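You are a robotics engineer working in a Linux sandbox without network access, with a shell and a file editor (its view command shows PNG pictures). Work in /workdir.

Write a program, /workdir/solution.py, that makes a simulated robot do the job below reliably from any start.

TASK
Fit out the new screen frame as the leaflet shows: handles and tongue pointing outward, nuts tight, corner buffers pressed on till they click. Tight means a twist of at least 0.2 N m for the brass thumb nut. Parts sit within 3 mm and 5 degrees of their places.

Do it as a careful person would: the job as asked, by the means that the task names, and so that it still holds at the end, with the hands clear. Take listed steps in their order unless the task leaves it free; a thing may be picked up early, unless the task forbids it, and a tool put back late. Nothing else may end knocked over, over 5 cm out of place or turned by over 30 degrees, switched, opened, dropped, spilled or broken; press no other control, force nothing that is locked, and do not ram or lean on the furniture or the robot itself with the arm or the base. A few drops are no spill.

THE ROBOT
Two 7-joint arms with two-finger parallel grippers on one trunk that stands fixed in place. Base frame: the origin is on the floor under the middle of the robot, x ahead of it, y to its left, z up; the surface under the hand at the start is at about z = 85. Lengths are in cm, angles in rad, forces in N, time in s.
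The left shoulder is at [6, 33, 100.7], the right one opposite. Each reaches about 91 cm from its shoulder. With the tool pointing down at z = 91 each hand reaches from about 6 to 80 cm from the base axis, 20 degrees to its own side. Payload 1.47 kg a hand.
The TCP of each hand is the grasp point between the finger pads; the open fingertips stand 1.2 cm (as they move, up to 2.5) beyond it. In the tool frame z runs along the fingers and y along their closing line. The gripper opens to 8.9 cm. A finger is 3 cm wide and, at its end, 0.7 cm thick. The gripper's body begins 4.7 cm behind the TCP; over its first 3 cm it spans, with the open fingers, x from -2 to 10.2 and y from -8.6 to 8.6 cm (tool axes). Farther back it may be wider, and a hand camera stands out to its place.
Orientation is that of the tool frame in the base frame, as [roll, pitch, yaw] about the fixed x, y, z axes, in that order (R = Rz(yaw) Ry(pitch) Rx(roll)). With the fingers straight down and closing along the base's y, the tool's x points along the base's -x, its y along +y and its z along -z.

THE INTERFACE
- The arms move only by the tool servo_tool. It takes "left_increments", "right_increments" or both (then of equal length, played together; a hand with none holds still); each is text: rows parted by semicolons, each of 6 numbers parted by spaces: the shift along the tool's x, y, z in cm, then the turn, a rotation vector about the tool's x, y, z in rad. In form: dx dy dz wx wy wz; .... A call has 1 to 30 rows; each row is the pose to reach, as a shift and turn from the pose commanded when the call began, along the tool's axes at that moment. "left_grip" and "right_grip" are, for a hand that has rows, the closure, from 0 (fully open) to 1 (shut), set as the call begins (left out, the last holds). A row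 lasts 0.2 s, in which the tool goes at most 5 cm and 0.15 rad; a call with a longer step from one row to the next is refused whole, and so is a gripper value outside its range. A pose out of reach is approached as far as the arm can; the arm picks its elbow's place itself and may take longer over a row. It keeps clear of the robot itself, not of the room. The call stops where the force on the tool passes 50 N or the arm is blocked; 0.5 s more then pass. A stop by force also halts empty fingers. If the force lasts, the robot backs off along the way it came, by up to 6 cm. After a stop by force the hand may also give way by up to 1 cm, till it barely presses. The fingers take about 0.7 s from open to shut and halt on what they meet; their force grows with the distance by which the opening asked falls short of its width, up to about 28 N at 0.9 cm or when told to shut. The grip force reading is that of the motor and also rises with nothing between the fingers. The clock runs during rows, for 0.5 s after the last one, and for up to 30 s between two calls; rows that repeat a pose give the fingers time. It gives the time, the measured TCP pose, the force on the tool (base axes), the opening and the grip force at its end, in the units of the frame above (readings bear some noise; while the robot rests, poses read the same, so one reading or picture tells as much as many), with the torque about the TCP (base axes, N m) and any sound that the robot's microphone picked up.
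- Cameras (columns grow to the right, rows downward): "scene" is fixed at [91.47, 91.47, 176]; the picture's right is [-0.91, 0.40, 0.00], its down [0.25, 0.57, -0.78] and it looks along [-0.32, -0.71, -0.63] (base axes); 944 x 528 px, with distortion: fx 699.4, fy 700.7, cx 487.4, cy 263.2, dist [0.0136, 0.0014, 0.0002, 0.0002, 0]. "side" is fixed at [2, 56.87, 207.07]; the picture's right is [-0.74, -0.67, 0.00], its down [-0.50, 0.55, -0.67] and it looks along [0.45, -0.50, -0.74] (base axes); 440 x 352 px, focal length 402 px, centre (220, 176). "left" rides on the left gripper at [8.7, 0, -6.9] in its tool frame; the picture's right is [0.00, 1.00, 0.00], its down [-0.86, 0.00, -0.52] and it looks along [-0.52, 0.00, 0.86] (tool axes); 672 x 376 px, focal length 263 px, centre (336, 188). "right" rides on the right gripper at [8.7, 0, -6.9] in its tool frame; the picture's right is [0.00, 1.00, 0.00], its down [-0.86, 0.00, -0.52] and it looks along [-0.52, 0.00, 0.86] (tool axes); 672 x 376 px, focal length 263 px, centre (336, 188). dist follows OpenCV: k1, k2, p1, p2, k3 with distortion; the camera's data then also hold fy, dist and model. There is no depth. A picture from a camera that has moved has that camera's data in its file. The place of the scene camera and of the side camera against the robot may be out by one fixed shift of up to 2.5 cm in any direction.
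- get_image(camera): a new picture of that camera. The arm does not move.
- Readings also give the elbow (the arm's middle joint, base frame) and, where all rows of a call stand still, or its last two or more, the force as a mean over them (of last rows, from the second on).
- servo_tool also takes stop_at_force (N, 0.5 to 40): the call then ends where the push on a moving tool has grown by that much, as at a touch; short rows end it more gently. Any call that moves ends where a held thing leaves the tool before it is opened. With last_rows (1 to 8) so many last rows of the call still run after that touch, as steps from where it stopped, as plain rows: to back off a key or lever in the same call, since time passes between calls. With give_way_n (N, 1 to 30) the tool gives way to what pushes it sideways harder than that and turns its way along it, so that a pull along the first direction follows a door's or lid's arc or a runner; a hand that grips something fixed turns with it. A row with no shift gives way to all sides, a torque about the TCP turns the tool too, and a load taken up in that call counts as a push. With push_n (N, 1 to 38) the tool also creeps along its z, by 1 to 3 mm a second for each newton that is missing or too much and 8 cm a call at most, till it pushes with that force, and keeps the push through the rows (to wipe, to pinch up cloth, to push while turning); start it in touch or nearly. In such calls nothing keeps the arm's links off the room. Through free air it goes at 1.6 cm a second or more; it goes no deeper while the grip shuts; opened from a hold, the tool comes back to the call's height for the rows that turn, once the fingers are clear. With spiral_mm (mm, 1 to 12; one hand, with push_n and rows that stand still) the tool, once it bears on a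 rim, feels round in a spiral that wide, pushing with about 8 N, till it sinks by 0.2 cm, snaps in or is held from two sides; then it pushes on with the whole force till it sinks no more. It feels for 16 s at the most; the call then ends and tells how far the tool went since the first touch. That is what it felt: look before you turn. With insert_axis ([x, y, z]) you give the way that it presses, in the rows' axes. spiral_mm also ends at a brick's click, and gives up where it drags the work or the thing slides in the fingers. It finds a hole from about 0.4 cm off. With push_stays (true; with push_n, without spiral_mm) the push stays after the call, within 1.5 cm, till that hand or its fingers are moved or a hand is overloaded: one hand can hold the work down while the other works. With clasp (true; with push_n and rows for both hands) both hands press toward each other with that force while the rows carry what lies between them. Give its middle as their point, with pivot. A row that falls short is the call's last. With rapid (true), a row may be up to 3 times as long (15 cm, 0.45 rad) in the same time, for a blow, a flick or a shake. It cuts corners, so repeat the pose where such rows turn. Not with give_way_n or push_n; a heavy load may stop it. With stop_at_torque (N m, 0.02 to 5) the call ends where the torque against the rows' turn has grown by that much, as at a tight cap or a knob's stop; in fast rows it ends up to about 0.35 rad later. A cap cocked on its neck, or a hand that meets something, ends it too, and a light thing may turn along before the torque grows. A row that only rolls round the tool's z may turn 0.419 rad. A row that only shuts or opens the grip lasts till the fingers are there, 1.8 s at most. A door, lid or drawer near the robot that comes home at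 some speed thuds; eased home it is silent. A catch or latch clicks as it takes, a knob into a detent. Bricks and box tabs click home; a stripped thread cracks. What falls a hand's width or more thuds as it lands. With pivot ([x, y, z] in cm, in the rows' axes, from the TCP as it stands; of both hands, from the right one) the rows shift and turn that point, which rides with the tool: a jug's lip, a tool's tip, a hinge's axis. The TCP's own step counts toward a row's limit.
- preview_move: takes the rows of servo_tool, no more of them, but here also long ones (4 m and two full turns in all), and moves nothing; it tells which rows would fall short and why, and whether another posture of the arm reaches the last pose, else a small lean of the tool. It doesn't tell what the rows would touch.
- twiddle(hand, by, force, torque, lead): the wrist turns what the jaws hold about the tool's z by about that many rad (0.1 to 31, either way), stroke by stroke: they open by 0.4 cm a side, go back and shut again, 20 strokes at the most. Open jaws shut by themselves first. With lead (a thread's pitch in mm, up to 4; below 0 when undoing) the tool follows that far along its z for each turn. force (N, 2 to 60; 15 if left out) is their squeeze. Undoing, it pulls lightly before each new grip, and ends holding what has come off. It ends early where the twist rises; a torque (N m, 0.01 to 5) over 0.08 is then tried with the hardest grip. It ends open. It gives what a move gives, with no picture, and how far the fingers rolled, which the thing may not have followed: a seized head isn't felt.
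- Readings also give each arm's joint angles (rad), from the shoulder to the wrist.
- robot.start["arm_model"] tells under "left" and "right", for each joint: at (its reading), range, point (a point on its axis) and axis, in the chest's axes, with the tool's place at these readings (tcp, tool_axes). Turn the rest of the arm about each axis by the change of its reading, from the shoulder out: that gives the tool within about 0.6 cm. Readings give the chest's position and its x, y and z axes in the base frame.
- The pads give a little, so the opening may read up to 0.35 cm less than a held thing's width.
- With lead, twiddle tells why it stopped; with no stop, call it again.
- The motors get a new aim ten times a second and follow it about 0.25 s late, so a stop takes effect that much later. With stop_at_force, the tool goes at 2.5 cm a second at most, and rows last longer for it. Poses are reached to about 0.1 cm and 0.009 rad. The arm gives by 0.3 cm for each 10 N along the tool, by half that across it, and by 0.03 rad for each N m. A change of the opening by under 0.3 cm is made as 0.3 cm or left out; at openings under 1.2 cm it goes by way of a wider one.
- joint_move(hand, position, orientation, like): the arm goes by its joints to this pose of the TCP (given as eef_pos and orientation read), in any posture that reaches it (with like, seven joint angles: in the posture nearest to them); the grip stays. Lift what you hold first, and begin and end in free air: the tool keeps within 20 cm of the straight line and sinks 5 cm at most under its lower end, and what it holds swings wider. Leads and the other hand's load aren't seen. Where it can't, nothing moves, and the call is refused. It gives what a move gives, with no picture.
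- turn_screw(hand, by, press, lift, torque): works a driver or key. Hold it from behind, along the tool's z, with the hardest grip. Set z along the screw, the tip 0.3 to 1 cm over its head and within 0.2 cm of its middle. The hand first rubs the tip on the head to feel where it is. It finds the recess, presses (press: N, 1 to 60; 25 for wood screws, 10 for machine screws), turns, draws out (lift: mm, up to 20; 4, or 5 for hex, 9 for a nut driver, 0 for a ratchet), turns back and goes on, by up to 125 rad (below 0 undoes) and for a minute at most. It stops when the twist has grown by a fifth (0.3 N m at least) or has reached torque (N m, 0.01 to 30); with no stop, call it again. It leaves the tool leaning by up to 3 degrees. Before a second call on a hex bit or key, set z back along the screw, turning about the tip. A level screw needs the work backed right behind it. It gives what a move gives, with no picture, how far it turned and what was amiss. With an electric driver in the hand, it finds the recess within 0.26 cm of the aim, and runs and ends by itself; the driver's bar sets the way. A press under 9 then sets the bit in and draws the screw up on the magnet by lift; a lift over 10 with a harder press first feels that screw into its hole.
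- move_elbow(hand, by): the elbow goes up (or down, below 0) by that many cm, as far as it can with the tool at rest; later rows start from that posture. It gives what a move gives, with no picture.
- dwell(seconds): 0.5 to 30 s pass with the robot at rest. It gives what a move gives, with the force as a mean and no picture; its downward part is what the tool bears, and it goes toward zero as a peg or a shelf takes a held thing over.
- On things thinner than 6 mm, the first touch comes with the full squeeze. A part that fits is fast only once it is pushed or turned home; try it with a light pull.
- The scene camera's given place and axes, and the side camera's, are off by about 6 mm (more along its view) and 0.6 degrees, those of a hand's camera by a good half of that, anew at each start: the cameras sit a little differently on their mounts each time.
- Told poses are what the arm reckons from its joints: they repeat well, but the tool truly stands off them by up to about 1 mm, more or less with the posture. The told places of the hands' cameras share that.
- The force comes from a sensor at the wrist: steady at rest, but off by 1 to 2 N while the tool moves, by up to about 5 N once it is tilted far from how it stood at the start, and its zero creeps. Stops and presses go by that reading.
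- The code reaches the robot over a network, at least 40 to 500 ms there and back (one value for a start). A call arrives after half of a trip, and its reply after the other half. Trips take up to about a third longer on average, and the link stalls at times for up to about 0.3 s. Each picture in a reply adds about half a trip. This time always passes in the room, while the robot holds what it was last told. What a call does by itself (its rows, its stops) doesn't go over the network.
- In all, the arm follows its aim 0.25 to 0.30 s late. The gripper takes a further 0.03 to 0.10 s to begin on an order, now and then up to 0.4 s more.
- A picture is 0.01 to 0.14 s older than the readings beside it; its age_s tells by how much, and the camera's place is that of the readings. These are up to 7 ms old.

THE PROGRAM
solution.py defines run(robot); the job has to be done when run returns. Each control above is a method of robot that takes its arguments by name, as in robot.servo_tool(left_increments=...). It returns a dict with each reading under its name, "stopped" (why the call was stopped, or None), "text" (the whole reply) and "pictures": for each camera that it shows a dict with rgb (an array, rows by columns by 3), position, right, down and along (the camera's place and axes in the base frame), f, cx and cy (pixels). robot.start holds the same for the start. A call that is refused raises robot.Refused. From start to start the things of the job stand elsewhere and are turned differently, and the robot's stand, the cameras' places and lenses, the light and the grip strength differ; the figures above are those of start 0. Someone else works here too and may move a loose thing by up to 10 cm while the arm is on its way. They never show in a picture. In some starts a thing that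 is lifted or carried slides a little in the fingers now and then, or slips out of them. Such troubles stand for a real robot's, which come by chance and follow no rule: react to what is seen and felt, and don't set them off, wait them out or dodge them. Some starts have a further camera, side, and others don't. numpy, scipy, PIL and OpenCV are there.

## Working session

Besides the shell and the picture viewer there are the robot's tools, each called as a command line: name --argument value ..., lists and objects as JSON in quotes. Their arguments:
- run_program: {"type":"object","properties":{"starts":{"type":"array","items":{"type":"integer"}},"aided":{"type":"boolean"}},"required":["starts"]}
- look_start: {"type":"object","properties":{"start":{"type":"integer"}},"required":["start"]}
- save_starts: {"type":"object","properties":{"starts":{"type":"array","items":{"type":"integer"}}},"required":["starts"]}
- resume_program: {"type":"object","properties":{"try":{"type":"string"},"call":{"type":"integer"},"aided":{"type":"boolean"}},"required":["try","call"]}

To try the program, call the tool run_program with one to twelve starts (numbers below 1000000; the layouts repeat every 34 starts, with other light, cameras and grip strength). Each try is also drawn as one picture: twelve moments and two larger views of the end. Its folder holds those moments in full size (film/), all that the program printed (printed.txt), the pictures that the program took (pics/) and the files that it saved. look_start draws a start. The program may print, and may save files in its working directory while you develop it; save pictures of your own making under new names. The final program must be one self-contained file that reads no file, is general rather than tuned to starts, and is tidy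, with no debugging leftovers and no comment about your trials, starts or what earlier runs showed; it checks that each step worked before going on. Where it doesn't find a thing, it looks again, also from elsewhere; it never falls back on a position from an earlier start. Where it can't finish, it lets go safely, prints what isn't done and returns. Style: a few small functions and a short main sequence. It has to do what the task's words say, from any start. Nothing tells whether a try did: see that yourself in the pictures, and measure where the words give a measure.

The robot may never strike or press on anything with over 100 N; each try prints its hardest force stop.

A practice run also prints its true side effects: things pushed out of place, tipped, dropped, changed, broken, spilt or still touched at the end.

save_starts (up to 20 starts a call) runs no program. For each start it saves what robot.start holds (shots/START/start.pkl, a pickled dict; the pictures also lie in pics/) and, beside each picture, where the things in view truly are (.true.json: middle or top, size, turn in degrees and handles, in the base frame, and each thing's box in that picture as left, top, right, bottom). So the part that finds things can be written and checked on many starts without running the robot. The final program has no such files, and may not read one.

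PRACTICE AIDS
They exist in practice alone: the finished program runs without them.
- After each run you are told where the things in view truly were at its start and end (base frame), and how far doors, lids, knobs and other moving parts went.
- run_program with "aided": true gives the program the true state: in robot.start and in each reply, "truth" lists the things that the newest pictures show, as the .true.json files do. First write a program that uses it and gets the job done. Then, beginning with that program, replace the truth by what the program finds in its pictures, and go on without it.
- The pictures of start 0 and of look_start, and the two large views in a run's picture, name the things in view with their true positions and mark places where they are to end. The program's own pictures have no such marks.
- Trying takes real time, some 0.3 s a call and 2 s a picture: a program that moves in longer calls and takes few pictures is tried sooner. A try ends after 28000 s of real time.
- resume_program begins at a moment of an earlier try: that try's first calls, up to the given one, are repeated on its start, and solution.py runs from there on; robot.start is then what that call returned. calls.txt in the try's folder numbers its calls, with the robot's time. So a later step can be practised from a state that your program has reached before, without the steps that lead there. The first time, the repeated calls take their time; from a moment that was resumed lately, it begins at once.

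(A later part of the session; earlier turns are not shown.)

run_program --starts '[35,36,47,53,37,39,40,43]' --aided true

```text
start 35: the program ran to its end; ended at 1805 s after 1040 calls; force stops 0; side effects: none; picture: runs/032_start35/film.png
truly, at the start (base frame, cm): screen handle middle [74.0, 32.5, 87.6], turned -90.0 degrees; screen handle middle [74.0, 22.2, 87.6], turned -90.0 degrees; register tongue middle [75.8, -25.0, 86.8], turned 180.0 degrees; brass thumb nut middle [67.0, -19.0, 87.0], turned -90.0 degrees; brass thumb nut middle [67.0, -25.0, 87.0], turned -90.0 degrees; brass thumb nut middle [67.0, -31.0, 87.0], turned -90.0 degrees; corner buffer middle [61.0, 34.5, 87.8], turned -90.0 degrees; corner buffer middle [61.0, -19.0, 87.8], turned -90.0 degrees; corner buffer middle [61.0, -25.0, 87.8], turned -90.0 degrees; corner buffer middle [61.0, -31.0, 87.8], turned -90.0 degrees; front panel of the first station middle [42.7, -68.2, 85.0], its own corners [[38.8, -52.5, 85.0], [38.4, -82.5, 85.0], [49.0, -84.9, 85.0], [50.2, -53.1, 85.0]], 100% lying open; first near wing screw middle [18.8, -69.6, 87.5], turned to 0.0 degrees (shut 0.0, open 180.0); first near register stop middle [19.2, -69.6, 84.3], slid to 0.0 (shut -4.0, open 4.0); middle panel of the first station middle [58.9, -69.7, 85.0], its own corners [[55.0, -54.2, 85.0], [54.7, -84.0, 85.0], [65.1, -86.0, 85.0], [66.4, -55.0, 85.0]], 100% lying open
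truly, at the end (base frame, cm): screen handle middle [65.0, 14.0, 89.2], turned 90.0 degrees; screen handle middle [64.8, -12.5, 89.2], turned -91.0 degrees; register tongue middle [53.4, 0.8, 89.2], turned -180.0 degrees; brass thumb nut middle [55.6, 0.8, 90.6], turned -168.0 degrees; brass thumb nut middle [64.8, -10.6, 90.6], turned -109.0 degrees; brass thumb nut middle [65.0, 12.0, 90.6], turned -103.0 degrees; corner buffer middle [74.3, 11.9, 90.2], turned -149.0 degrees; corner buffer middle [74.1, -10.7, 90.2], turned -121.0 degrees; corner buffer middle [55.7, 12.1, 90.2], turned 176.0 degrees; corner buffer middle [55.5, -10.5, 90.2], turned -70.0 degrees; small squeegee middle [53.7, 57.0, 88.4], turned -90.0 degrees; front panel of the first station middle [42.7, -68.2, 85.0], its own corners [[38.8, -52.5, 85.0], [38.4, -82.5, 85.0], [49.0, -84.9, 85.0], [50.2, -53.1, 85.0]], 100% lying open; first near wing screw middle [18.8, -69.6, 87.5], turned to 0.0 degrees (shut 0.0, open 180.0); middle panel of the first station middle [58.9, -69.7, 85.0], its own corners [[55.0, -54.2, 85.0], [54.7, -84.0, 85.0], [65.1, -86.0, 85.0], [66.4, -55.0, 85.0]], 100% lying open; sample screen middle [72.5, 57.0, 86.3], turned -90.0 degrees; first near register stop middle [19.2, -69.6, 84.3], slid to 0.0 (shut -4.0, open 4.0)
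truly, parts that move: first near wing screw turns from 0 (shut) to 180 (open) degrees: 0 at the start, 0 to 0 on the way, 0 at the end; first near register stop slides from -40 (shut) to 40 (open) mm: 0 at the start, 0 to 0 on the way, 0 at the end
313 Setback with the right handle: test drop of handle
382 Setback with the tongue: the tongue is no longer there
426 Setback with the tongue: test drop of tongue
464 Setback with the tongue: the part has slipped out of the fingers
580 Setback with the tongue: the tongue does not go on
655 Setback with the tongue: the tongue does not go on
738 Setback with the tongue: the tongue does not go on
1042 Setback with the tongue: the tongue is no longer there
1252 Setback with the tongue's nut: test drop of nut
1640 Setback with the near right buffer: test drop of buffer
1800 The frame is fitted out.

start 36: the program ran to its end; ended at 4657 s after 2082 calls; force stops 0; side effects: none; picture: runs/032_start36/film.png
truly, at the start (base frame, cm): screen handle middle [74.0, 32.5, 87.6], turned -90.0 degrees; screen handle middle [74.0, 22.2, 87.6], turned -90.0 degrees; register tongue middle [75.8, -25.0, 86.8], turned 180.0 degrees; brass thumb nut middle [67.0, -19.0, 87.0], turned -90.0 degrees; brass thumb nut middle [67.0, -25.0, 87.0], turned -90.0 degrees; brass thumb nut middle [67.0, -31.0, 87.0], turned -90.0 degrees; corner buffer middle [61.0, 34.5, 87.8], turned -90.0 degrees; corner buffer middle [61.0, -19.0, 87.8], turned -90.0 degrees; corner buffer middle [61.0, -25.0, 87.8], turned -90.0 degrees; corner buffer middle [61.0, -31.0, 87.8], turned -90.0 degrees; front panel of the first station middle [42.7, -68.2, 85.0], its own corners [[38.8, -52.5, 85.0], [38.4, -82.5, 85.0], [49.0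, -84.9, 85.0], [50.2, -53.1, 85.0]], 100% lying open; first near wing screw middle [18.8, -69.6, 87.5], turned to 0.0 degrees (shut 0.0, open 180.0); first near register stop middle [19.2, -69.6, 84.3], slid to 0.0 (shut -4.0, open 4.0); middle panel of the first station middle [58.9, -69.7, 85.0], its own corners [[55.0, -54.2, 85.0], [54.7, -84.0, 85.0], [65.1, -86.0, 85.0], [66.4, -55.0, 85.0]], 100% lying open
truly, at the end (base frame, cm): screen handle middle [65.0, 14.3, 89.2], turned 90.0 degrees; screen handle middle [64.8, -12.3, 89.2], turned -91.0 degrees; register tongue middle [53.4, 1.0, 89.2], turned 179.0 degrees; brass thumb nut middle [55.6, 1.0, 90.6], turned -180.0 degrees; brass thumb nut middle [64.0, -13.5, 87.4], turned 179.0 degrees; brass thumb nut middle [64.8, -10.4, 90.6], turned -100.0 degrees; corner buffer middle [58.8, 34.5, 87.8], turned -91.0 degrees; corner buffer middle [58.3, -19.0, 87.8], turned -90.0 degrees; corner buffer middle [58.2, -31.0, 87.8], turned -90.0 degrees; small squeegee middle [53.7, 57.0, 88.4], turned -90.0 degrees; front panel of the first station middle [42.7, -68.2, 85.0], its own corners [[38.8, -52.5, 85.0], [38.4, -82.5, 85.0], [49.0, -84.9, 85.0], [50.2, -53.1, 85.0]], 100% lying open; first near wing screw middle [18.8, -69.6, 87.5], turned to 0.0 degrees (shut 0.0, open 180.0); middle panel of the first station middle [58.9, -69.7, 85.0], its own corners [[55.0, -54.2, 85.0], [54.7, -84.0, 85.0], [65.1, -86.0, 85.0], [66.4, -55.0, 85.0]], 100% lying open; sample screen middle [72.5, 57.0, 86.3], turned -90.0 degrees; first near register stop middle [19.2, -69.6, 84.3], slid to 0.0 (shut -4.0, open 4.0)
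truly, parts that move: first near wing screw turns from 0 (shut) to 180 (open) degrees: 0 at the start, 0 to 0 on the way, 0 at the end; first near register stop slides from -40 (shut) to 40 (open) mm: 0 at the start, 0 to 0 on the way, 0 at the end
368 Setback with the right handle: test drop of handle
511 Setback with the tongue: the tongue is no longer there
563 Setback with the tongue: test drop of tongue
684 Setback with the tongue: the tongue is not on its seat
794 Setback with the tongue: the tongue is not on its seat
894 Setback with the tongue: the tongue is not on its seat
1260 Setback with the right nut: test drop of nut
1934 Setback with the left nut: no loose nut is to be seen
2126 Setback with the left nut: no loose nut is to be seen
2280 Setback with the left nut: no loose nut is to be seen
2435 Setback with the left nut: no loose nut is to be seen
2624 Setback with the left nut: no loose nut is to be seen
2825 Setback with the left nut: no loose nut is to be seen
2955 Setback with the left nut: no loose nut is to be seen
3110 Setback with the left nut: no loose nut is to be seen
3497 Setback with the left nut: no loose nut is to be seen
3708 Setback with the left nut: no loose nut is to be seen
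3853 Setback with the left nut: no loose nut is to be seen
3980 Setback with the left nut: no loose nut is to be seen
4191 Setback with the left nut: no loose nut is to be seen
4347 Setback with the left nut: no loose nut is to be seen
4472 Setback with the left nut: no loose nut is to be seen
4645 Setback with the left nut: no loose nut is to be seen
4645 Stopped: the left nut could not be fitted. Not done: left nut, far left buffer, far right buffer, near right buffer, near left buffer.

start 47: the program ran to its end; ended at 1435 s after 786 calls; force stops 0; side effects: none; picture: runs/032_start47/film.png
truly, at the start (base frame, cm): screen handle middle [74.0, 32.5, 87.6], turned -90.0 degrees; screen handle middle [74.0, 22.2, 87.6], turned -90.0 degrees; register tongue middle [75.8, -25.0, 86.8], turned 180.0 degrees; brass thumb nut middle [67.0, -19.0, 87.0], turned -90.0 degrees; brass thumb nut middle [67.0, -25.0, 87.0], turned -90.0 degrees; brass thumb nut middle [67.0, -31.0, 87.0], turned -90.0 degrees; corner buffer middle [61.0, 34.5, 87.8], turned -90.0 degrees; corner buffer middle [61.0, -19.0, 87.8], turned -90.0 degrees; corner buffer middle [61.0, -25.0, 87.8], turned -90.0 degrees; corner buffer middle [61.0, -31.0, 87.8], turned -90.0 degrees; front panel of the first station middle [42.7, -68.2, 85.0], its own corners [[38.8, -52.5, 85.0], [38.4, -82.5, 85.0], [49.0, -84.9, 85.0], [50.2, -53.1, 85.0]], 100% lying open; first near register stop middle [19.2, -69.6, 84.3], slid to 0.0 (shut -4.0, open 4.0); middle panel of the first station middle [58.9, -69.7, 85.0], its own corners [[55.0, -54.2, 85.0], [54.7, -84.0, 85.0], [65.1, -86.0, 85.0], [66.4, -55.0, 85.0]], 100% lying open; screen parts board middle [65.0,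 1.0, 86.0], turned -90.0 degrees; new screen frame middle [67.5, 1.0, 88.3], turned -90.0 degrees
truly, at the end (base frame, cm): screen handle middle [67.5, 14.2, 89.2], turned 90.0 degrees; screen handle middle [67.4, -12.3, 89.2], turned -90.0 degrees; register tongue middle [55.9, 1.0, 89.2], turned 180.0 degrees; brass thumb nut middle [67.5, 12.3, 90.6], turned -59.0 degrees; brass thumb nut middle [58.2, 1.0, 90.6], turned -91.0 degrees; corner buffer middle [76.8, 12.3, 90.2], turned -87.0 degrees; corner buffer middle [58.1, -10.3, 90.2], turned 35.0 degrees; corner buffer middle [76.7, -10.3, 90.2], turned -92.0 degrees; corner buffer middle [58.2, 12.3, 90.2], turned -48.0 degrees; small squeegee middle [53.7, 57.0, 88.4], turned -90.0 degrees; front panel of the first station middle [42.7, -68.2, 85.0], its own corners [[38.8, -52.5, 85.0], [38.4, -82.5, 85.0], [49.0, -84.9, 85.0], [50.2, -53.1, 85.0]], 100% lying open; first near wing screw middle [18.8, -69.6, 87.5], turned to 0.0 degrees (shut 0.0, open 180.0); middle panel of the first station middle [58.9, -69.7, 85.0], its own corners [[55.0, -54.2, 85.0], [54.7, -84.0, 85.0], [65.1, -86.0, 85.0], [66.4, -55.0, 85.0]], 100% lying open; sample screen middle [72.5, 57.0, 86.3], turned -90.0 degrees; first near register stop middle [19.2, -69.6, 84.3], slid to 0.0 (shut -4.0, open 4.0)
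truly, parts that move: first near register stop slides from -40 (shut) to 40 (open) mm: 0 at the start, 0 to 0 on the way, 0 at the end; first near wing screw turns from 0 (shut) to 180 (open) degrees: 0 at the start, 0 to 0 on the way, 0 at the end
330 Setback with the right handle: the part has slipped out of the fingers
409 Setback with the tongue: test drop of tongue
768 Setback with the left nut: test drop of nut
1176 Setback with the far right buffer: the buffer is no longer there
1262 Setback with the near right buffer: test drop of buffer
1428 The frame is fitted out.

start 53: the program ran to its end; ended at 4903 s after 2341 calls; force stops 0; side effects: sample screen was pushed out of place; picture: runs/032_start53/film.png
truly, at the start (base frame, cm): screen handle middle [74.0, 32.5, 87.6], turned -90.0 degrees; screen handle middle [74.0, 22.2, 87.6], turned -90.0 degrees; register tongue middle [75.8, -25.0, 86.8], turned 180.0 degrees; brass thumb nut middle [67.0, -19.0, 87.0], turned -90.0 degrees; brass thumb nut middle [67.0, -25.0, 87.0], turned -90.0 degrees; brass thumb nut middle [67.0, -31.0, 87.0], turned -90.0 degrees; corner buffer middle [61.0, 34.5, 87.8], turned -90.0 degrees; corner buffer middle [61.0, -19.0, 87.8], turned -90.0 degrees; corner buffer middle [61.0, -25.0, 87.8], turned -90.0 degrees; corner buffer middle [61.0, -31.0, 87.8], turned -90.0 degrees; front panel of the first station middle [42.7, -68.2, 85.0], its own corners [[38.8, -52.4, 85.0], [38.4, -82.5, 85.0], [49.0, -84.9, 85.0], [50.2, -53.0, 85.0]], 100% lying open; first near register stop middle [19.3, -69.6, 84.3], slid to 0.0 (shut -4.0, open 4.0); middle panel of the first station middle [59.0, -69.7, 85.0], its own corners [[55.0, -54.1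, 85.0], [54.7, -84.0, 85.0], [65.1, -86.0, 85.0], [66.4, -55.0, 85.0]], 100% lying open; screen parts board middle [65.0, 1.0, 86.0], turned -90.0 degrees; new screen frame middle [67.5, 1.0, 88.3], turned -90.0 degrees
truly, at the end (base frame, cm): screen handle middle [57.9, 31.1, 89.2], turned 78.0 degrees; screen handle middle [52.6, 5.1, 91.3], turned -101.0 degrees; register tongue middle [43.9, 20.4, 90.2], turned 169.0 degrees; brass thumb nut middle [46.1, 20.0, 91.6], turned -159.0 degrees; brass thumb nut middle [53.6, 4.6, 87.4], turned -6.0 degrees; brass thumb nut middle [53.1, 7.2, 92.5], turned -119.0 degrees; corner buffer middle [54.8, 52.4, 87.8], turned -100.0 degrees; corner buffer middle [48.2, -0.8, 87.8], turned -94.0 degrees; corner buffer middle [47.6, -6.8, 87.8], turned -95.0 degrees; corner buffer middle [47.1, -12.8, 87.8], turned -94.0 degrees; new screen frame middle [55.2, 18.0, 89.4], turned -101.0 degrees; screen parts board middle [53.6, 18.8, 86.0], turned -97.0 degrees; front panel of the first station middle [42.7, -68.2, 85.0], its own corners [[38.8, -52.4, 85.0], [38.4, -82.5, 85.0], [49.0, -84.9, 85.0], [50.2, -53.0, 85.0]], 100% lying open; first near wing screw middle [18.8, -69.6, 87.5], turned to 0.0 degrees (shut 0.0, open 180.0); middle panel of the first station middle [59.0, -69.7, 85.0], its own corners [[55.0, -54.1, 85.0], [54.7, -84.0, 85.0], [65.1, -86.0, 85.0], [66.4, -55.0, 85.0]], 100% lying open; first near register stop middle [19.3, -69.6, 84.3], slid to 0.0 (shut -4.0, open 4.0)
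truly, parts that move: first near register stop slides from -40 (shut) to 40 (open) mm: 0 at the start, 0 to 0 on the way, 0 at the end; first near wing screw turns from 0 (shut) to 180 (open) degrees: 0 at the start, 0 to 0 on the way, 0 at the end
325 Setback with the left handle: test drop of handle
441 Setback with the tongue: test drop of tongue
580 Setback with the right nut: test drop of nut
1242 Setback with the left nut: no loose nut is to be seen
1487 Setback with the left nut: the part has slipped out of the fingers
1886 Setback with the left nut: no loose nut is to be seen
2137 Setback with the left nut: no loose nut is to be seen
2791 Setback with the left nut: no loose nut is to be seen
3087 Setback with the left nut: no loose nut is to be seen
3370 Setback with the left nut: no loose nut is to be seen
3695 Setback with the left nut: no loose nut is to be seen
3996 Setback with the left nut: no loose nut is to be seen
4300 Setback with the left nut: no loose nut is to be seen
4574 Setback with the left nut: no loose nut is to be seen
4896 Setback with the left nut: no loose nut is to be seen
4896 Stopped: the left nut could not be fitted. Not done: left nut, far left buffer, far right buffer, near right buffer, near left buffer.

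start 37: the program ran to its end; ended at 1312 s after 689 calls; force stops 0; side effects: none; picture: runs/032_start37/film.png
truly, at the start (base frame, cm): screen handle middle [74.0, 32.5, 87.6], turned -90.0 degrees; screen handle middle [74.0, 22.2, 87.6], turned -90.0 degrees; register tongue middle [75.8, -25.0, 86.8], turned 180.0 degrees; brass thumb nut middle [67.0, -19.0, 87.0], turned -90.0 degrees; brass thumb nut middle [67.0, -25.0, 87.0], turned -90.0 degrees; brass thumb nut middle [67.0, -31.0, 87.0], turned -90.0 degrees; corner buffer middle [61.0, 34.5, 87.8], turned -90.0 degrees; corner buffer middle [61.0, -19.0, 87.8], turned -90.0 degrees; corner buffer middle [61.0, -25.0, 87.8], turned -90.0 degrees; corner buffer middle [61.0, -31.0, 87.8], turned -90.0 degrees; front panel of the first station middle [42.7, -68.2, 85.0], its own corners [[38.8, -52.5, 85.0], [38.4, -82.5, 85.0], [49.0, -84.9, 85.0], [50.2, -53.1, 85.0]], 100% lying open; first near wing screw middle [18.8, -69.6, 87.5], turned to 0.0 degrees (shut 0.0, open 180.0); first near register stop middle [19.2, -69.6, 84.3], slid to 0.0 (shut -4.0, open 4.0); screen parts board middle [65.0, 1.0, 86.0], turned -90.0 degrees; new screen frame middle [67.5, 1.0, 88.3], turned -90.0 degrees; middle panel of the first station middle [58.9, -69.7, 85.0], its own corners [[55.0, -54.2, 85.0], [54.7, -84.0, 85.0], [65.1, -86.0, 85.0], [66.4, -55.0, 85.0]], 100% lying open
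truly, at the end (base frame, cm): screen handle middle [67.4, 14.3, 89.2], turned 90.0 degrees; screen handle middle [67.5, -12.3, 89.2], turned -90.0 degrees; register tongue middle [56.0, 1.0, 89.2], turned -180.0 degrees; brass thumb nut middle [67.5, 12.3, 90.6], turned -168.0 degrees; brass thumb nut middle [58.2, 1.0, 90.6], turned -93.0 degrees; brass thumb nut middle [67.5, -10.3, 90.6], turned -88.0 degrees; corner buffer middle [58.2, 12.3, 90.2], turned 102.0 degrees; corner buffer middle [76.8, 12.3, 90.2], turned -74.0 degrees; corner buffer middle [76.8, -10.3, 90.2], turned -92.0 degrees; corner buffer middle [58.2, -10.3, 90.2], turned -69.0 degrees; small squeegee middle [53.7, 57.0, 88.4], turned -90.0 degrees; front panel of the first station middle [42.7, -68.2, 85.0], its own corners [[38.8, -52.5, 85.0], [38.4, -82.5, 85.0], [49.0, -84.9, 85.0], [50.2, -53.1, 85.0]], 100% lying open; first near wing screw middle [18.8, -69.6, 87.5], turned to 0.0 degrees (shut 0.0, open 180.0); middle panel of the first station middle [58.9, -69.7, 85.0], its own corners [[55.0, -54.2, 85.0], [54.7, -84.0, 85.0], [65.1, -86.0, 85.0], [66.4, -55.0, 85.0]], 100% lying open; sample screen middle [72.5, 57.0, 86.3], turned -90.0 degrees; first near register stop middle [19.2, -69.6, 84.3], slid to 0.0 (shut -4.0, open 4.0)
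truly, parts that move: first near wing screw turns from 0 (shut) to 180 (open) degrees: 0 at the start, 0 to 0 on the way, 0 at the end; first near register stop slides from -40 (shut) to 40 (open) mm: 0 at the start, 0 to 0 on the way, 0 at the end
326 Setback with the left handle: test drop of handle
446 Setback with the tongue: test drop of tongue
871 Setback with the left nut: test drop of nut
1049 Setback with the far left buffer: test drop of buffer
1306 The frame is fitted out.

start 39: the program ran to its end; ended at 3540 s after 1862 calls; force stops 0; side effects: none; picture: runs/032_start39/film.png
truly, at the start (base frame, cm): screen handle middle [74.0, 32.5, 87.6], turned -90.0 degrees; screen handle middle [74.0, 22.2, 87.6], turned -90.0 degrees; register tongue middle [75.8, -25.0, 86.8], turned 180.0 degrees; brass thumb nut middle [67.0, -19.0, 87.0], turned -90.0 degrees; brass thumb nut middle [67.0, -25.0, 87.0], turned -90.0 degrees; brass thumb nut middle [67.0, -31.0, 87.0], turned -90.0 degrees; corner buffer middle [61.0, 34.5, 87.8], turned -90.0 degrees; corner buffer middle [61.0, -19.0, 87.8], turned -90.0 degrees; corner buffer middle [61.0, -25.0, 87.8], turned -90.0 degrees; corner buffer middle [61.0, -31.0, 87.8], turned -90.0 degrees; screen parts board middle [65.0, 1.0, 86.0], turned -90.0 degrees; new screen frame middle [67.5, 1.0, 88.3], turned -90.0 degrees
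truly, at the end (base frame, cm): screen handle middle [67.6, 14.3, 89.2], turned 90.0 degrees; screen handle middle [67.5, -12.3, 89.2], turned -90.0 degrees; register tongue middle [56.0, 1.1, 89.2], turned 180.0 degrees; brass thumb nut middle [69.7, -13.8, 87.4], turned -90.0 degrees; brass thumb nut middle [67.4, -10.3, 90.6], turned -107.0 degrees; brass thumb nut middle [64.2, -12.8, 87.4], turned 1.0 degrees; corner buffer middle [61.0, 34.5, 87.8], turned -90.0 degrees; corner buffer middle [61.0, -19.0, 87.8], turned -90.0 degrees; corner buffer middle [61.0, -25.0, 87.8], turned -90.0 degrees; corner buffer middle [61.0, -31.0, 87.8], turned -90.0 degrees; small squeegee middle [53.7, 57.0, 88.4], turned -90.0 degrees; front panel of the first station middle [42.7, -68.2, 85.0], its own corners [[38.8, -52.5, 85.0], [38.4, -82.5, 85.0], [49.0, -84.9, 85.0], [50.2, -53.1, 85.0]], 100% lying open; first near wing screw middle [18.8, -69.6, 87.5], turned to 0.0 degrees (shut 0.0, open 180.0); middle panel of the first station middle [58.9, -69.7, 85.0], its own corners [[55.0, -54.2, 85.0], [54.7, -84.0, 85.0], [65.1, -86.0, 85.0], [66.4, -55.0, 85.0]], 100% lying open; sample screen middle [72.5, 57.0, 86.3], turned -90.0 degrees; first near register stop middle [19.2, -69.6, 84.3], slid to 0.0 (shut -4.0, open 4.0)
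truly, parts that move: first near wing screw turns from 0 (shut) to 180 (open) degrees: 0 at the start, 0 to 0 on the way, 0 at the end; first near register stop slides from -40 (shut) to 40 (open) mm: 0 at the start, 0 to 0 on the way, 0 at the end
285 Setback with the left handle: test drop of handle
346 Setback with the right handle: the part has slipped out of the fingers
423 Setback with the tongue: test drop of tongue
485 Setback with the right nut: the nut is no longer there
532 Setback with the right nut: the part has slipped out of the fingers
675 Setback with the right nut: test drop of nut
1072 Setback with the tongue's nut: the fingers met something
1218 Setback with the tongue's nut: the nut is not in the grip
2182 Setback with the tongue's nut: no loose nut is to be seen
2765 Setback with the tongue's nut: no loose nut is to be seen
2907 Setback with the tongue's nut: no loose nut is to be seen
3242 Setback with the tongue's nut: no loose nut is to be seen
3531 Setback with the tongue's nut: no loose nut is to be seen
3531 Stopped: the tongue's nut could not be fitted. Not done: tongue's nut, left nut, far left buffer, far right buffer, near right buffer, near left buffe

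start 40: the program ran to its end; ended at 1413 s after 696 calls; force stops 0; side effects: none; picture: runs/032_start40/film.png
truly, at the start (base frame, cm): screen handle middle [74.0, 32.5, 87.6], turned -90.0 degrees; screen handle middle [74.0, 22.2, 87.6], turned -90.0 degrees; register tongue middle [75.8, -25.0, 86.8], turned 180.0 degrees; brass thumb nut middle [67.0, -19.0, 87.0], turned -90.0 degrees; brass thumb nut middle [67.0, -25.0, 87.0], turned -90.0 degrees; brass thumb nut middle [67.0, -31.0, 87.0], turned -90.0 degrees; corner buffer middle [61.0, 34.5, 87.8], turned -90.0 degrees; corner buffer middle [61.0, -19.0, 87.8], turned -90.0 degrees; corner buffer middle [61.0, -25.0, 87.8], turned -90.0 degrees; corner buffer middle [61.0, -31.0, 87.8], turned -90.0 degrees; front panel of the first station middle [42.7, -68.2, 85.0], its own corners [[38.8, -52.5, 85.0], [38.4, -82.5, 85.0], [49.0, -84.9, 85.0], [50.2, -53.1, 85.0]], 100% lying open; first near wing screw middle [18.8, -69.6, 87.5], turned to 0.0 degrees (shut 0.0, open 180.0); first near register stop middle [19.2, -69.6, 84.3], slid to 0.0 (shut -4.0, open 4.0); middle panel of the first station middle [58.9, -69.7, 85.0], its own corners [[55.0, -54.2, 85.0], [54.7, -84.0, 85.0], [65.1, -86.0, 85.0], [66.4, -55.0, 85.0]], 100% lying open
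truly, at the end (base frame, cm): screen handle middle [67.5, 14.3, 89.2], turned 90.0 degrees; screen handle middle [67.4, -12.2, 89.2], turned -90.0 degrees; register tongue middle [55.9, 1.0, 89.2], turned -180.0 degrees; brass thumb nut middle [67.5, 12.3, 90.6], turned -135.0 degrees; brass thumb nut middle [67.4, -10.3, 90.6], turned -104.0 degrees; brass thumb nut middle [58.2, 1.0, 90.6], turned -60.0 degrees; corner buffer middle [76.8, 12.3, 90.2], turned -104.0 degrees; corner buffer middle [58.1, -10.3, 90.2], turned -74.0 degrees; corner buffer middle [76.7, -10.3, 90.2], turned -86.0 degrees; corner buffer middle [58.2, 12.3, 90.2], turned -53.0 degrees; front panel of the first station middle [42.7, -68.2, 85.0], its own corners [[38.8, -52.5, 85.0], [38.4, -82.5, 85.0], [49.0, -84.9, 85.0], [50.2, -53.1, 85.0]], 100% lying open; first near wing screw middle [18.8, -69.6, 87.5], turned to 0.0 degrees (shut 0.0, open 180.0); middle panel of the first station middle [58.9, -69.7, 85.0], its own corners [[55.0, -54.2, 85.0], [54.7, -84.0, 85.0], [65.1, -86.0, 85.0], [66.4, -55.0, 85.0]], 100% lying open; sample screen middle [72.5, 57.0, 86.3], turned -90.0 degrees; first near register stop middle [19.2, -69.6, 84.3], slid to 0.0 (shut -4.0, open 4.0)
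truly, parts that move: first near wing screw turns from 0 (shut) to 180 (open) degrees: 0 at the start, 0 to 0 on the way, 0 at the end; first near register stop slides from -40 (shut) to 40 (open) mm: 0 at the start, 0 to 0 on the way, 0 at the end
398 Setback with the right handle: test drop of handle
549 Setback with the tongue: test drop of tongue
780 Setback with the tongue's nut: test drop of nut
1189 Setback with the far right buffer: the buffer is no longer there
1287 Setback with the near right buffer: test drop of buffer
1404 The frame is fitted out.

start 43: the program ran to its end; ended at 4311 s after 2329 calls; force stops 0; side effects: sample screen was pushed out of place; spare panel was pushed out of place; picture: runs/032_start43/film.png
truly, at the start (base frame, cm): screen handle middle [74.0, 32.5, 87.6], turned -90.0 degrees; screen handle middle [74.0, 22.2, 87.6], turned -90.0 degrees; register tongue middle [75.8, -25.0, 86.8], turned 180.0 degrees; brass thumb nut middle [67.0, -19.0, 87.0], turned -90.0 degrees; brass thumb nut middle [67.0, -25.0, 87.0], turned -90.0 degrees; brass thumb nut middle [67.0, -31.0, 87.0], turned -90.0 degrees; corner buffer middle [61.0, 34.5, 87.8], turned -90.0 degrees; corner buffer middle [61.0, -19.0, 87.8], turned -90.0 degrees; corner buffer middle [61.0, -25.0, 87.8], turned -90.0 degrees; corner buffer middle [61.0, -31.0, 87.8], turned -90.0 degrees
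truly, at the end (base frame, cm): screen handle middle [64.8, 18.3, 89.2], turned 109.0 degrees; screen handle middle [73.5, -6.7, 90.3], turned -71.0 degrees; register tongue middle [58.3, 2.0, 89.7], turned -161.0 degrees; brass thumb nut middle [60.3, 2.8, 91.1], turned -128.0 degrees; brass thumb nut middle [65.4, 16.5, 90.7], turned -24.0 degrees; brass thumb nut middle [72.8, -4.8, 91.6], turned -103.0 degrees; corner buffer middle [56.4, -5.3, 86.6], turned -11.0 degrees; corner buffer middle [71.5, -9.2, 87.8], turned -136.0 degrees; corner buffer middle [86.9, 18.9, 87.4], turned -105.0 degrees; corner buffer middle [52.3, 8.4, 86.6], turned -69.0 degrees; front panel of the first station middle [42.7, -68.3, 85.1], its own corners [[38.8, -52.5, 85.0], [38.4, -82.5, 85.0], [49.0, -84.9, 85.0], [49.3, -53.4, 85.0]], 100% lying open; small squeegee middle [57.9, 64.3, 87.8], turned -92.0 degrees; first near wing screw middle [18.8, -69.6, 87.5], turned to 0.0 degrees (shut 0.0, open 180.0); middle panel of the first station middle [59.0, -69.7, 85.0], its own corners [[55.0, -54.1, 85.0], [54.7, -84.0, 85.0], [65.1, -86.0, 85.0], [66.4, -55.0, 85.0]], 100% lying open; first near register stop middle [19.3, -69.6, 84.3], slid to 0.0 (shut -4.0, open 4.0)
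truly, parts that move: first near wing screw turns from 0 (shut) to 180 (open) degrees: 0 at the start, 0 to 0 on the way, 0 at the end; first near register stop slides from -40 (shut) to 40 (open) mm: 0 at the start, 0 to 0 on the way, 0 at the end
319 Setback with the right handle: test drop of handle
395 Setback with the tongue: test drop of tongue
461 Setback with the right nut: test drop of nut
940 Setback with the left nut: the nut has not caught the thread
1040 Setback with the left nut: the nut is not tight
1104 Setback with the left nut: the nut is not on its seat
1177 Setback with the left nut: the nut does not go on
1180 Setback with the left nut: the part has slipped out of the fingers
1605 Setback with the left nut: the nut has not caught the thread
1818 Setback with the left nut: the nut has not caught the thread
2048 Setback with the far left buffer: the buffer has not clicked
2101 Setback with the far left buffer: the buffer is not on its seat
2155 Setback with the far left buffer: the buffer is not on its seat
2218 Setback with the far left buffer: the buffer has not clicked
2273 Setback with the far left buffer: the buffer is not on its seat
2329 Setback with the far left buffer: the buffer is not on its seat
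2382 Setback with the far left buffer: the buffer is not on its seat
2443 Setback with the far left buffer: the buffer has not clicked
2816 Setback with the far left buffer: test drop of buffer
2993 Setback with the far left buffer: the buffer does not go on
3226 Setback with the far left buffer: the buffer has not clicked
4264 Stopped: the far left buffer could not be fitted. Not done: far left buffer, far right buffer, near right buffer, near left buffer.
```

```bash
cd /workdir; ls; ls src tmp; cat build.sh; wc -l src/*
```

```text
build.sh
pics
runs
shots
solution.py
src
start0
tmp
src:
a_geometry.py
b_things.py
c_view.py
d_parts.py
dev.py
e_arm.py
f_bench.py
g_steps.py
x_collect.py

tmp:
a.png
b.png
ba.pkl
ba.py
base.py
c.png
chk_tool.py
data.py
e1.py
e2.py
e3.py
edit.py
far.pkl
groups.pkl
kin.py
lib0.py
m.png
margins.py
mk_insp.py
mont.py
ortho.py
res.pkl
res_insp.pkl
show.py
show_hold.py
show_insp.py
src_v1
src_v2
summ.sh
t.py
t_b.py
t_blob.py
t_drag.py
t_f.py
t_far.py
t_insp.py
t_m.py
t_m2.py
t_plan.py
t_quick.py
t_search.py
vis.py
vis0.py
vis_new.py
x.py
x_both.py
x_drop.py
x_insp.py
x_shove.py
x_slip.py
#!/bin/bash
cd /workdir
cat src/[a-g]_*.py > tmp/vis.py
if [ "$1" = final ]; then cp tmp/vis.py solution.py; else cat tmp/vis.py src/dev.py $1 > solution.py; fi
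python3 -m pyflakes tmp/vis.py 2>/dev/null; wc -l tmp/vis.py
   70 src/a_geometry.py
  163 src/b_things.py
  103 src/c_view.py
  135 src/d_parts.py
   67 src/dev.py
  129 src/e_arm.py
  140 src/f_bench.py
  191 src/g_steps.py
   16 src/x_collect.py
 1014 total
```

```bash
cd /workdir; cat src/a_*.py src/b_*.py src/c_*.py
```

```text
"""Fit out the screen frame: two handles, the tongue, three thumb nuts and four corner buffers.

Lengths are in cm, angles in rad. A pose is a 4 x 4 matrix. A part's own axes have their origin
under its middle hole, z up and x pointing outward. The frame's origin is the middle of its mesh,
with x toward its label.
"""
from collections import namedtuple
from contextlib import suppress
from dataclasses import dataclass
from functools import cached_property, lru_cache
from itertools import combinations, product

import cv2
import numpy as np
from numpy.linalg import inv, norm
from scipy.optimize import least_squares
from scipy.spatial.transform import Rotation


# ---------------------------------------------------------------- poses

def pose(shift=(0, 0, 0), turn=(0, 0, 0)):
    result = np.eye(4)
    result[:3, :3] = cv2.Rodrigues(np.array(turn, float))[0]
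    result[:3, 3] = shift
    return result


def flat(x=0, y=0, z=0, yaw=0):
    return pose((x, y, z), (0, 0, yaw))


def vector(T):
    """The shift and the rotation vector of a pose."""
    return np.r_[T[:3, 3], Rotation.from_matrix(T[:3, :3]).as_rotvec()]


def apply(T, points):
    return np.asarray(points, float) @ T[:3, :3].T + T[:3, 3]


def heading(T):
    return np.arctan2(T[1, 0], T[0, 0])


def tipped(angle):
    """A turn that tips the z axis toward +x."""
    return pose(turn=(0, angle, 0))


def tilt(T):
    return np.arccos(np.clip(T[2, 2], -1, 1))


def slant(tool):
    """How far the fingers are from pointing straight down."""
    return np.pi - tilt(tool)


def apart(A, B):
    return norm(A[:2, 3] - B[:2, 3])


def wrap(angle):
    return (angle + np.pi) % (2 * np.pi) - np.pi


def lifted(T, dz):
    return flat(z=dz) @ T


# ---------------------------------------------------------------- the things

TABLE_Z = 85
TABLE, BOARD, FRAME_TOP, PLATE_TOP, STUD_TOP, CARRY = -1.4, -0.2, 2.2, 3.4, 4.1, 6.2  # above the mesh
BORE = 0.29  # the radius of a hole
DOTS = np.array([(2.435 * row, (-1) ** row * y, 0)
                 for row in range(-2, 3) for y in (-6.44, -2.6, 1.245, 5.1)])
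DOWN = np.diag([1., -1, -1, 1])  # fingers down, camera toward +x
FINGER = [(0, 0.7), (0.75, 0.8), (1.5, 1), (2.25, 1.25), (3, 1.5), (4.2, 2.4), (6, 3.8)]  # from tip, thickness
PAD = np.array(list(product(np.linspace(-1.5, 1.5, 13), [0], np.linspace(-0.1, -1.6, 7))))  # from the fingertip
STEEPEST = 1.1  # the most that the fingers lean
GRIPPER_BODY = list(product((-2, 4, 10.2), (-8.6, -4, 0, 4, 8.6), [-4.7]))


def fingertip(opening):
    """How far the fingertips stand beyond the TCP."""
    return np.sqrt(5.5 ** 2 - (opening / 2 - 0.9) ** 2) - 3


def finger(opening, side):
    """Points on one finger, in the tool's axes."""
    return np.array([(x, side * (opening / 2 + y), fingertip(opening) - back) for back, thick in FINGER
                     for y in (0, thick) for x in np.linspace(-1.5, 1.5, 5)])


def fingers(opening):
    return np.r_[finger(opening, 1), finger(opening, -1)]


def opening_for(width):
    return min(width + 1.2, 8.9)


Grip = namedtuple("Grip", "pose width cost")  # the pose is the tool's, in the part's axes


@dataclass(eq=False)
class Shape:
    """A thing made of upright blocks (x, y, half length, half width, bottom, top), or if round, of cylinders."""
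    name: str
    blocks: np.ndarray
    holds: list = ()  # where it can be gripped: x, y, z, the hand's heading and the width; the first is the best
    round: bool = False
    holes: tuple = ()  # their places along y

    def __post_init__(self):
        self.blocks = np.array(self.blocks)
        self.height, self.middle = self.blocks[0, 5], self.blocks[0, 5] * np.array([0, 0, 0.5])
        self.turns = [0] if self.round else [0, np.pi]

    def gap(self, points):
        """How far points in its own axes lie outside it; below zero inside."""
        radius, z = self.blocks[:, 2] * self.round, points[..., 2:]
        out = abs(points[..., None, :2] - self.blocks[:, :2]) - self.blocks[:, 2:4] + radius[:, None]
        beside = norm(np.maximum(out, 0), axis=-1) + np.minimum(out.max(-1), 0) - radius
        return np.maximum(beside, np.maximum(z - self.blocks[:, 5], self.blocks[:, 4] - z)).min(-1)

    @cached_property
    def rims(self):
        """Rows of x, y, bottom, top, outward x and outward y along its walls, and 1 for those of a hole."""
        ring, rows = np.exp(np.arange(36) * np.pi / 18 * 1j), []
        for x, y, long, wide, *heights in self.blocks:
            if self.round:
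                rows += [(long * n.real, long * n.imag, *heights, n.real, n.imag, 0) for n in ring]
            for side in () if self.round else (1, -1):
                rows += [(x + side * long, y + t, *heights, side, 0, 0) for t in np.arange(0.3 - wide, wide - 0.2, 0.5)]
                rows += [(x + t, y + side * wide, *heights, 0, side, 0) for t in np.arange(0.3 - long, long - 0.2, 0.5)]
        rows = [r for r in rows if self.gap(np.array([r[0] + r[4], r[1] + r[5], r[2] + 0.1])) > 0.4]
        return np.array(rows + [(BORE * n.real, y + BORE * n.imag, 0, self.height, -n.real, -n.imag, 1)
                                for y in self.holes for n in ring[::2]])

    @cached_property
    def corners(self):
        return np.r_[self.rims[:, [0, 1, 2]], self.rims[:, [0, 1, 3]]]

    def lowest(self, T):
        return apply(T, self.corners)[:, 2].min()

    def edges(self, eye):
        """The edges that an eye sees: points, directions, and which of them outline the thing or a hole."""
        found = []
        outward, hole = self.rims[:, 4:] * [1, 1, 0], self.rims[:, 6] > 0
        for top in (1, 0):
            points = self.rims[:, [0, 1, 2 + top]]
            face = (eye[2] > points[:, 2]) == top
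            wall = (((eye - points) * outward).sum(1) > 0) & ~hole
            found.append(np.c_[points, np.cross(outward, [0, 0, 1]), face != wall, hole][face | wall])
        if self.round and norm(eye[:2]) > 4:
            radius, _, bottom, top = self.blocks[0, 2:]
            angles = np.arctan2(eye[1], eye[0]) + np.arccos(radius / norm(eye[:2])) * np.array([1, -1])
            found.append([(radius * np.cos(a), radius * np.sin(a), z, 0, 0, 1, 1, 0)
                          for a in angles for z in np.arange(bottom + 0.2, top - 0.1, 0.3)])
        found = np.vstack(found)
        ray = (eye - found[:, :3]) / norm(eye - found[:, :3], axis=1, keepdims=True)
        solid = self.gap(found[:, :3] + np.array([0.4, 0.8, 1.4, -0.4, -0.8, -1.4])[:, None, None] * ray) < -0.04
        seen = ~solid[:3].any(0)
        outline = (found[:, 6] > 0) & ~solid[3:].any(0) | (found[:, 7] > 0)
        return found[seen, :3], found[seen, 3:6], outline[seen]

    def rest(self, tool):
        """Its pose on the ground when a hand that holds it so puts it down as upright as it can."""
        lean = (np.arctan2(tool[2, 0], -tool[2, 2]) + 0.3) % (2 * np.pi) - 0.3
        T = tool @ tipped(min(0, STEEPEST - lean)) @ inv(tool)
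        return flat(z=-self.lowest(T)) @ pose(-T[:3, 3] * (1, 1, 0)) @ T

    @cached_property
    def grips(self):
        """Grips from above, for fitting it; the first is upright."""
        x, y, z, yaw, width = self.holds[0]
        leans = np.radians([0, 10, 20, 30, 40] if self.round else [0, *range(-15, 0, 5), *range(5, 40, 5)])
        return [Grip(flat(x, y, z - 0.4 + 1.5 * abs(np.sin(lean)), yaw + turn) @ tipped(-lean) @ DOWN
                     @ flat(z=-fingertip(width)), width, 0) for lean, turn in product(leans, self.turns)]

    @cached_property
    def spare_grips(self):
        """Grips from all round, for moving it however it lies. A firm one that sets it down upright costs least."""
        grips = []
        for (x, y, z, yaw, width), turn, lean, aside, depth in product(
                self.holds, self.turns, np.arange(24) * np.pi / 12, (0, -0.8, 0.8), (0.7, 0.35, 0, -0.35)):
            tips = flat(x, y, z, yaw + turn) @ tipped(-lean) @ DOWN @ flat(aside, 0, depth)
            tool = tips @ flat(z=-fingertip(width))
            pad = apply(tips, PAD + (0, width / 2 - 0.06, 0))
            contact, own = (self.gap(pad) < 0).sum(), apply(inv(tool), self.corners)
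            clear = self.gap(apply(tool, fingers(opening_for(width)))).min() > 0.1
            if contact > 3 and clear and ((own[:, 2] > -4.4) | (own[:, 0] < -2.3)).all():
                T = self.rest(tool)
                drop = max(0, -apply(T, pad)[:, 2].min())
                grips.append(Grip(tool, width, 15 * tilt(T) + 2 * T[2, 3] + 4 * drop + 40 / contact + abs(x + y)))
        return grips


HANDLE = Shape("handle", [(0, 0, 1.6, 5, 0, 1.2), (5.17, 0, 0.43, 3.6, 0, 0.85), (3, 4.47, 1.4, 0.53, 0, 0.85),
                          (3, -4.47, 1.4, 0.53, 0, 0.85)],
               [(0, y, 0.6, np.pi / 2, 3.2) for y in (0, 1.8, -1.8)] + [(5.17, 0, 0.4, np.pi / 2, 0.86)],
               holes=(-3, 0, 3))
TONGUE = Shape("tongue", [(0, 0, 1.6, 4, 0, 1.2), (3.8, 0, 2.2, 1.1, 0, 0.5), (5.8, 0, 0.2, 1.1, 0, 1.1)],
               [(0, 0, 0.6, 0, 8), (3.8, 0, 0.25, 0, 2.2), (0, 3, 0.6, np.pi / 2, 3.2), (0, -3, 0.6, np.pi / 2, 3.2)],
               holes=(-3, 0, 3))
NUT = Shape("nut", [(0, 0, 1.34, 1.34, 0.55, 1.58), (0, 0, 0.9, 0.9, 0, 0.55)], [(0, 0, 0.8, 0, 2.6)],
            round=True, holes=(0,))
BUFFER = Shape("buffer", [(0, 0, 1.18, 1.18, 0, 3.05)], [(0, 0, 1.4, 0, 2.3)], round=True)

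Thing = namedtuple("Thing", "shape pose")
SEATS = {  # in the frame's axes and in the leaflet's order; left and right as one reads the label
    "left handle": Thing(HANDLE, flat(0, 11.3, FRAME_TOP, np.pi / 2)),
    "right handle": Thing(HANDLE, flat(0, -11.3, FRAME_TOP, -np.pi / 2)),
    "tongue": Thing(TONGUE, flat(-9.3, 0, FRAME_TOP, np.pi)),
    "right nut": Thing(NUT, flat(0, -11.3, PLATE_TOP)),
    "tongue's nut": Thing(NUT, flat(-9.3, 0, PLATE_TOP)),
    "left nut": Thing(NUT, flat(0, 11.3, PLATE_TOP)),
    "far left buffer": Thing(BUFFER, flat(9.3, 11.3, FRAME_TOP)),
    "far right buffer": Thing(BUFFER, flat(9.3, -11.3, FRAME_TOP)),
    "near right buffer": Thing(BUFFER, flat(-9.3, -11.3, FRAME_TOP)),
    "near left buffer": Thing(BUFFER, flat(-9.3, 11.3, FRAME_TOP))}
FRAME = Shape("frame", [(0, y, 11, 1.7, 0, FRAME_TOP) for y in (11.3, -11.3)]
              + [(x, 0, 1.7, 13, 0, FRAME_TOP) for x in (9.3, -9.3)]
              + [(*T[:2, 3], 0.3, 0.3, 0, STUD_TOP) for shape, T in SEATS.values() if shape is NUT]
              + [(*T[:2, 3], 0.4, 0.4, 0, FRAME_TOP + 0.8) for shape, T in SEATS.values() if shape is BUFFER]
              + [(x, y, 1.8, 1.8, 0, 1.2) for x, y in product((10.4, -10.4), (12.4, -12.4))])
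SPOTS = [(-15.5, y) for y in range(-28, 29, 7)] + [(-10, y) for y in (-29, -22, 22, 29)]  # on the board
VANTAGES = [(2, 25, 0), (2, -25, 0), (-10, -20, 0), (-10, 20, 0), (-6, 0, 0), (4, -36, 0), (4, 36, 0), (8, -10, 0),
            (8, 10, 0)]

# ---------------------------------------------------------------- seeing

class View:
    """A picture of a hand's camera, with the camera's corrected pose."""

    def __init__(self, picture, mount, tool, opening):
        self.told = pose(picture["position"])
        axes = np.transpose([picture["right"], picture["down"], picture["along"]])
        self.told[:3, :3] = Rotation.from_matrix(axes).as_matrix()
        self.camera, self.tool = self.told @ mount, tool
        self.focal, self.centre = picture["f"], np.array([picture["cx"], picture["cy"]]) - 0.5
        self.rgb = cv2.GaussianBlur(np.float32(picture["rgb"]), (0, 0), 0.7)
        self.tone = np.sqrt(self.rgb)
        self.open = np.ones(self.rgb.shape[:2], np.float32)
        for side in (1, -1):
            corners = self.project(apply(tool, finger(opening + 0.1, side)))
            cv2.fillConvexPoly(self.open, cv2.convexHull(np.int32(corners.round())), 0)

    def project(self, points, camera=None):
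        local = apply(inv(self.camera if camera is None else camera), points)
        return local[..., :2] / np.maximum(local[..., 2:], 0.1) * self.focal + self.centre

    def rays(self, pixels):
        rays = np.c_[(pixels - self.centre) / self.focal, np.ones(len(pixels))] @ self.camera[:3, :3].T
        return rays / norm(rays, axis=1, keepdims=True)

    def ground(self, pixels, z):
        """Where the rays of these pixels meet the level plane at height z."""
        rays = self.rays(pixels)
        return self.camera[:3, 3] + rays * (z - self.camera[2, 3]) / np.minimum(rays[:, 2:], -1e-3)


def sample(image, pixels):
    return cv2.remap(image, np.float32(pixels), None, cv2.INTER_LINEAR)


def dot_pixels(view):
    """Middles of the yellow dots that lie on blue."""
    yellow = view.rgb[..., :2].mean(2) - view.rgb[..., 2]
    ground = cv2.morphologyEx(yellow, cv2.MORPH_OPEN, np.ones((19, 19)))
    rise = yellow - ground
    mask = (rise > np.maximum(0.55 * cv2.dilate(rise, np.ones((9, 9))), 32)) & (ground < -50)
    _, _, boxes, middles = cv2.connectedComponentsWithStats(np.uint8(mask))
    clear = cv2.erode(view.open, np.ones((15, 15)), borderValue=0)
    keep = [8 < area < 400 and area > 0.55 * w * h and max(w, h) < 2.5 * min(w, h) and clear[y + h // 2, x + w // 2]
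            for x, y, w, h, area in boxes]
    return middles[np.array(keep, bool)]


def pair_dots(view, frame, within=0.9):
    """The frame's dots that show near where they are expected, and their pixels."""
    pixels = dot_pixels(view)
    gaps = norm(view.ground(pixels, frame[2, 3])[:, None] - apply(frame, DOTS), axis=2)
    near = gaps.min(1) < within
    return DOTS[gaps.argmin(1)[near]], pixels[near]


def spot_frame(view):
    """The frame's pose from its dot pattern alone, or None where no match stands out."""
    z = TABLE_Z - TABLE
    seen, model = view.ground(dot_pixels(view), z)[:, :2] @ [1, 1j], DOTS[:, :2] @ [1, 1j]
    matches = []
    for a, b, row in product(seen, seen, model.reshape(5, 4)):
        turn = (b - a) / (row[3] - row[0])
        if 0.8 < abs(turn) < 1.25:
            middle = a - turn * row[0]
            matches.append(((abs(middle + turn * model - seen[:, None]).min(0) < 0.5).sum(), middle, turn))
    count, middle, turn = max(matches, key=lambda match: match[0], default=(0, 0, 1))
    if count < max([10] + [n for n, m, t in matches if abs(m - middle) + abs(t - turn) > 1]) + 2:
        return None
    eye = view.camera[:3, 3]
    return flat(*eye + (np.array([middle.real, middle.imag, z]) - eye) / abs(turn), np.angle(turn))


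def refit_frame(view, frame):
    """The frame's pose as this picture has it; unchanged if too few dots show."""
    dots, pixels = pair_dots(view, frame)
    if len(dots) < 4:
        return frame

    def errors(x):
        miss = view.project(apply(frame @ flat(*x), dots)) - pixels
        return np.r_[miss.ravel() / 0.2, x / [0.2, 0.2, 0.05, 0.01]]

    return frame @ flat(*least_squares(errors, np.zeros(4), loss="cauchy").x)


def solve_mount(views, frame):
    """The camera's offset on its mount, and the frame's pose, from several views of the dots."""
    pairs = [pair_dots(view, frame, 1.2) for view in views]
    spread = np.r_[[0.5] * 3, [0.006] * 3, 2, 2, 2, 0.2, ([0.03] * 3 + [0.001] * 3) * len(views)]

    def errors(x):
        misses = [x / spread]
        for view, (dots, pixels), slack in zip(views, pairs, x[10:].reshape(-1, 6)):
            camera = view.told @ pose(x[:3] + slack[:3], x[3:6] + slack[3:])
            misses.append((view.project(apply(frame @ flat(*x[6:10]), dots), camera) - pixels).ravel() / 0.2)
        return np.concatenate(misses)

    x = least_squares(errors, np.zeros(len(spread)), x_scale=spread, loss="soft_l1").x
    return pose(x[:3], x[3:6]), frame @ flat(*x[6:10]), sum(len(dots) >= 8 for dots, _ in pairs)
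```

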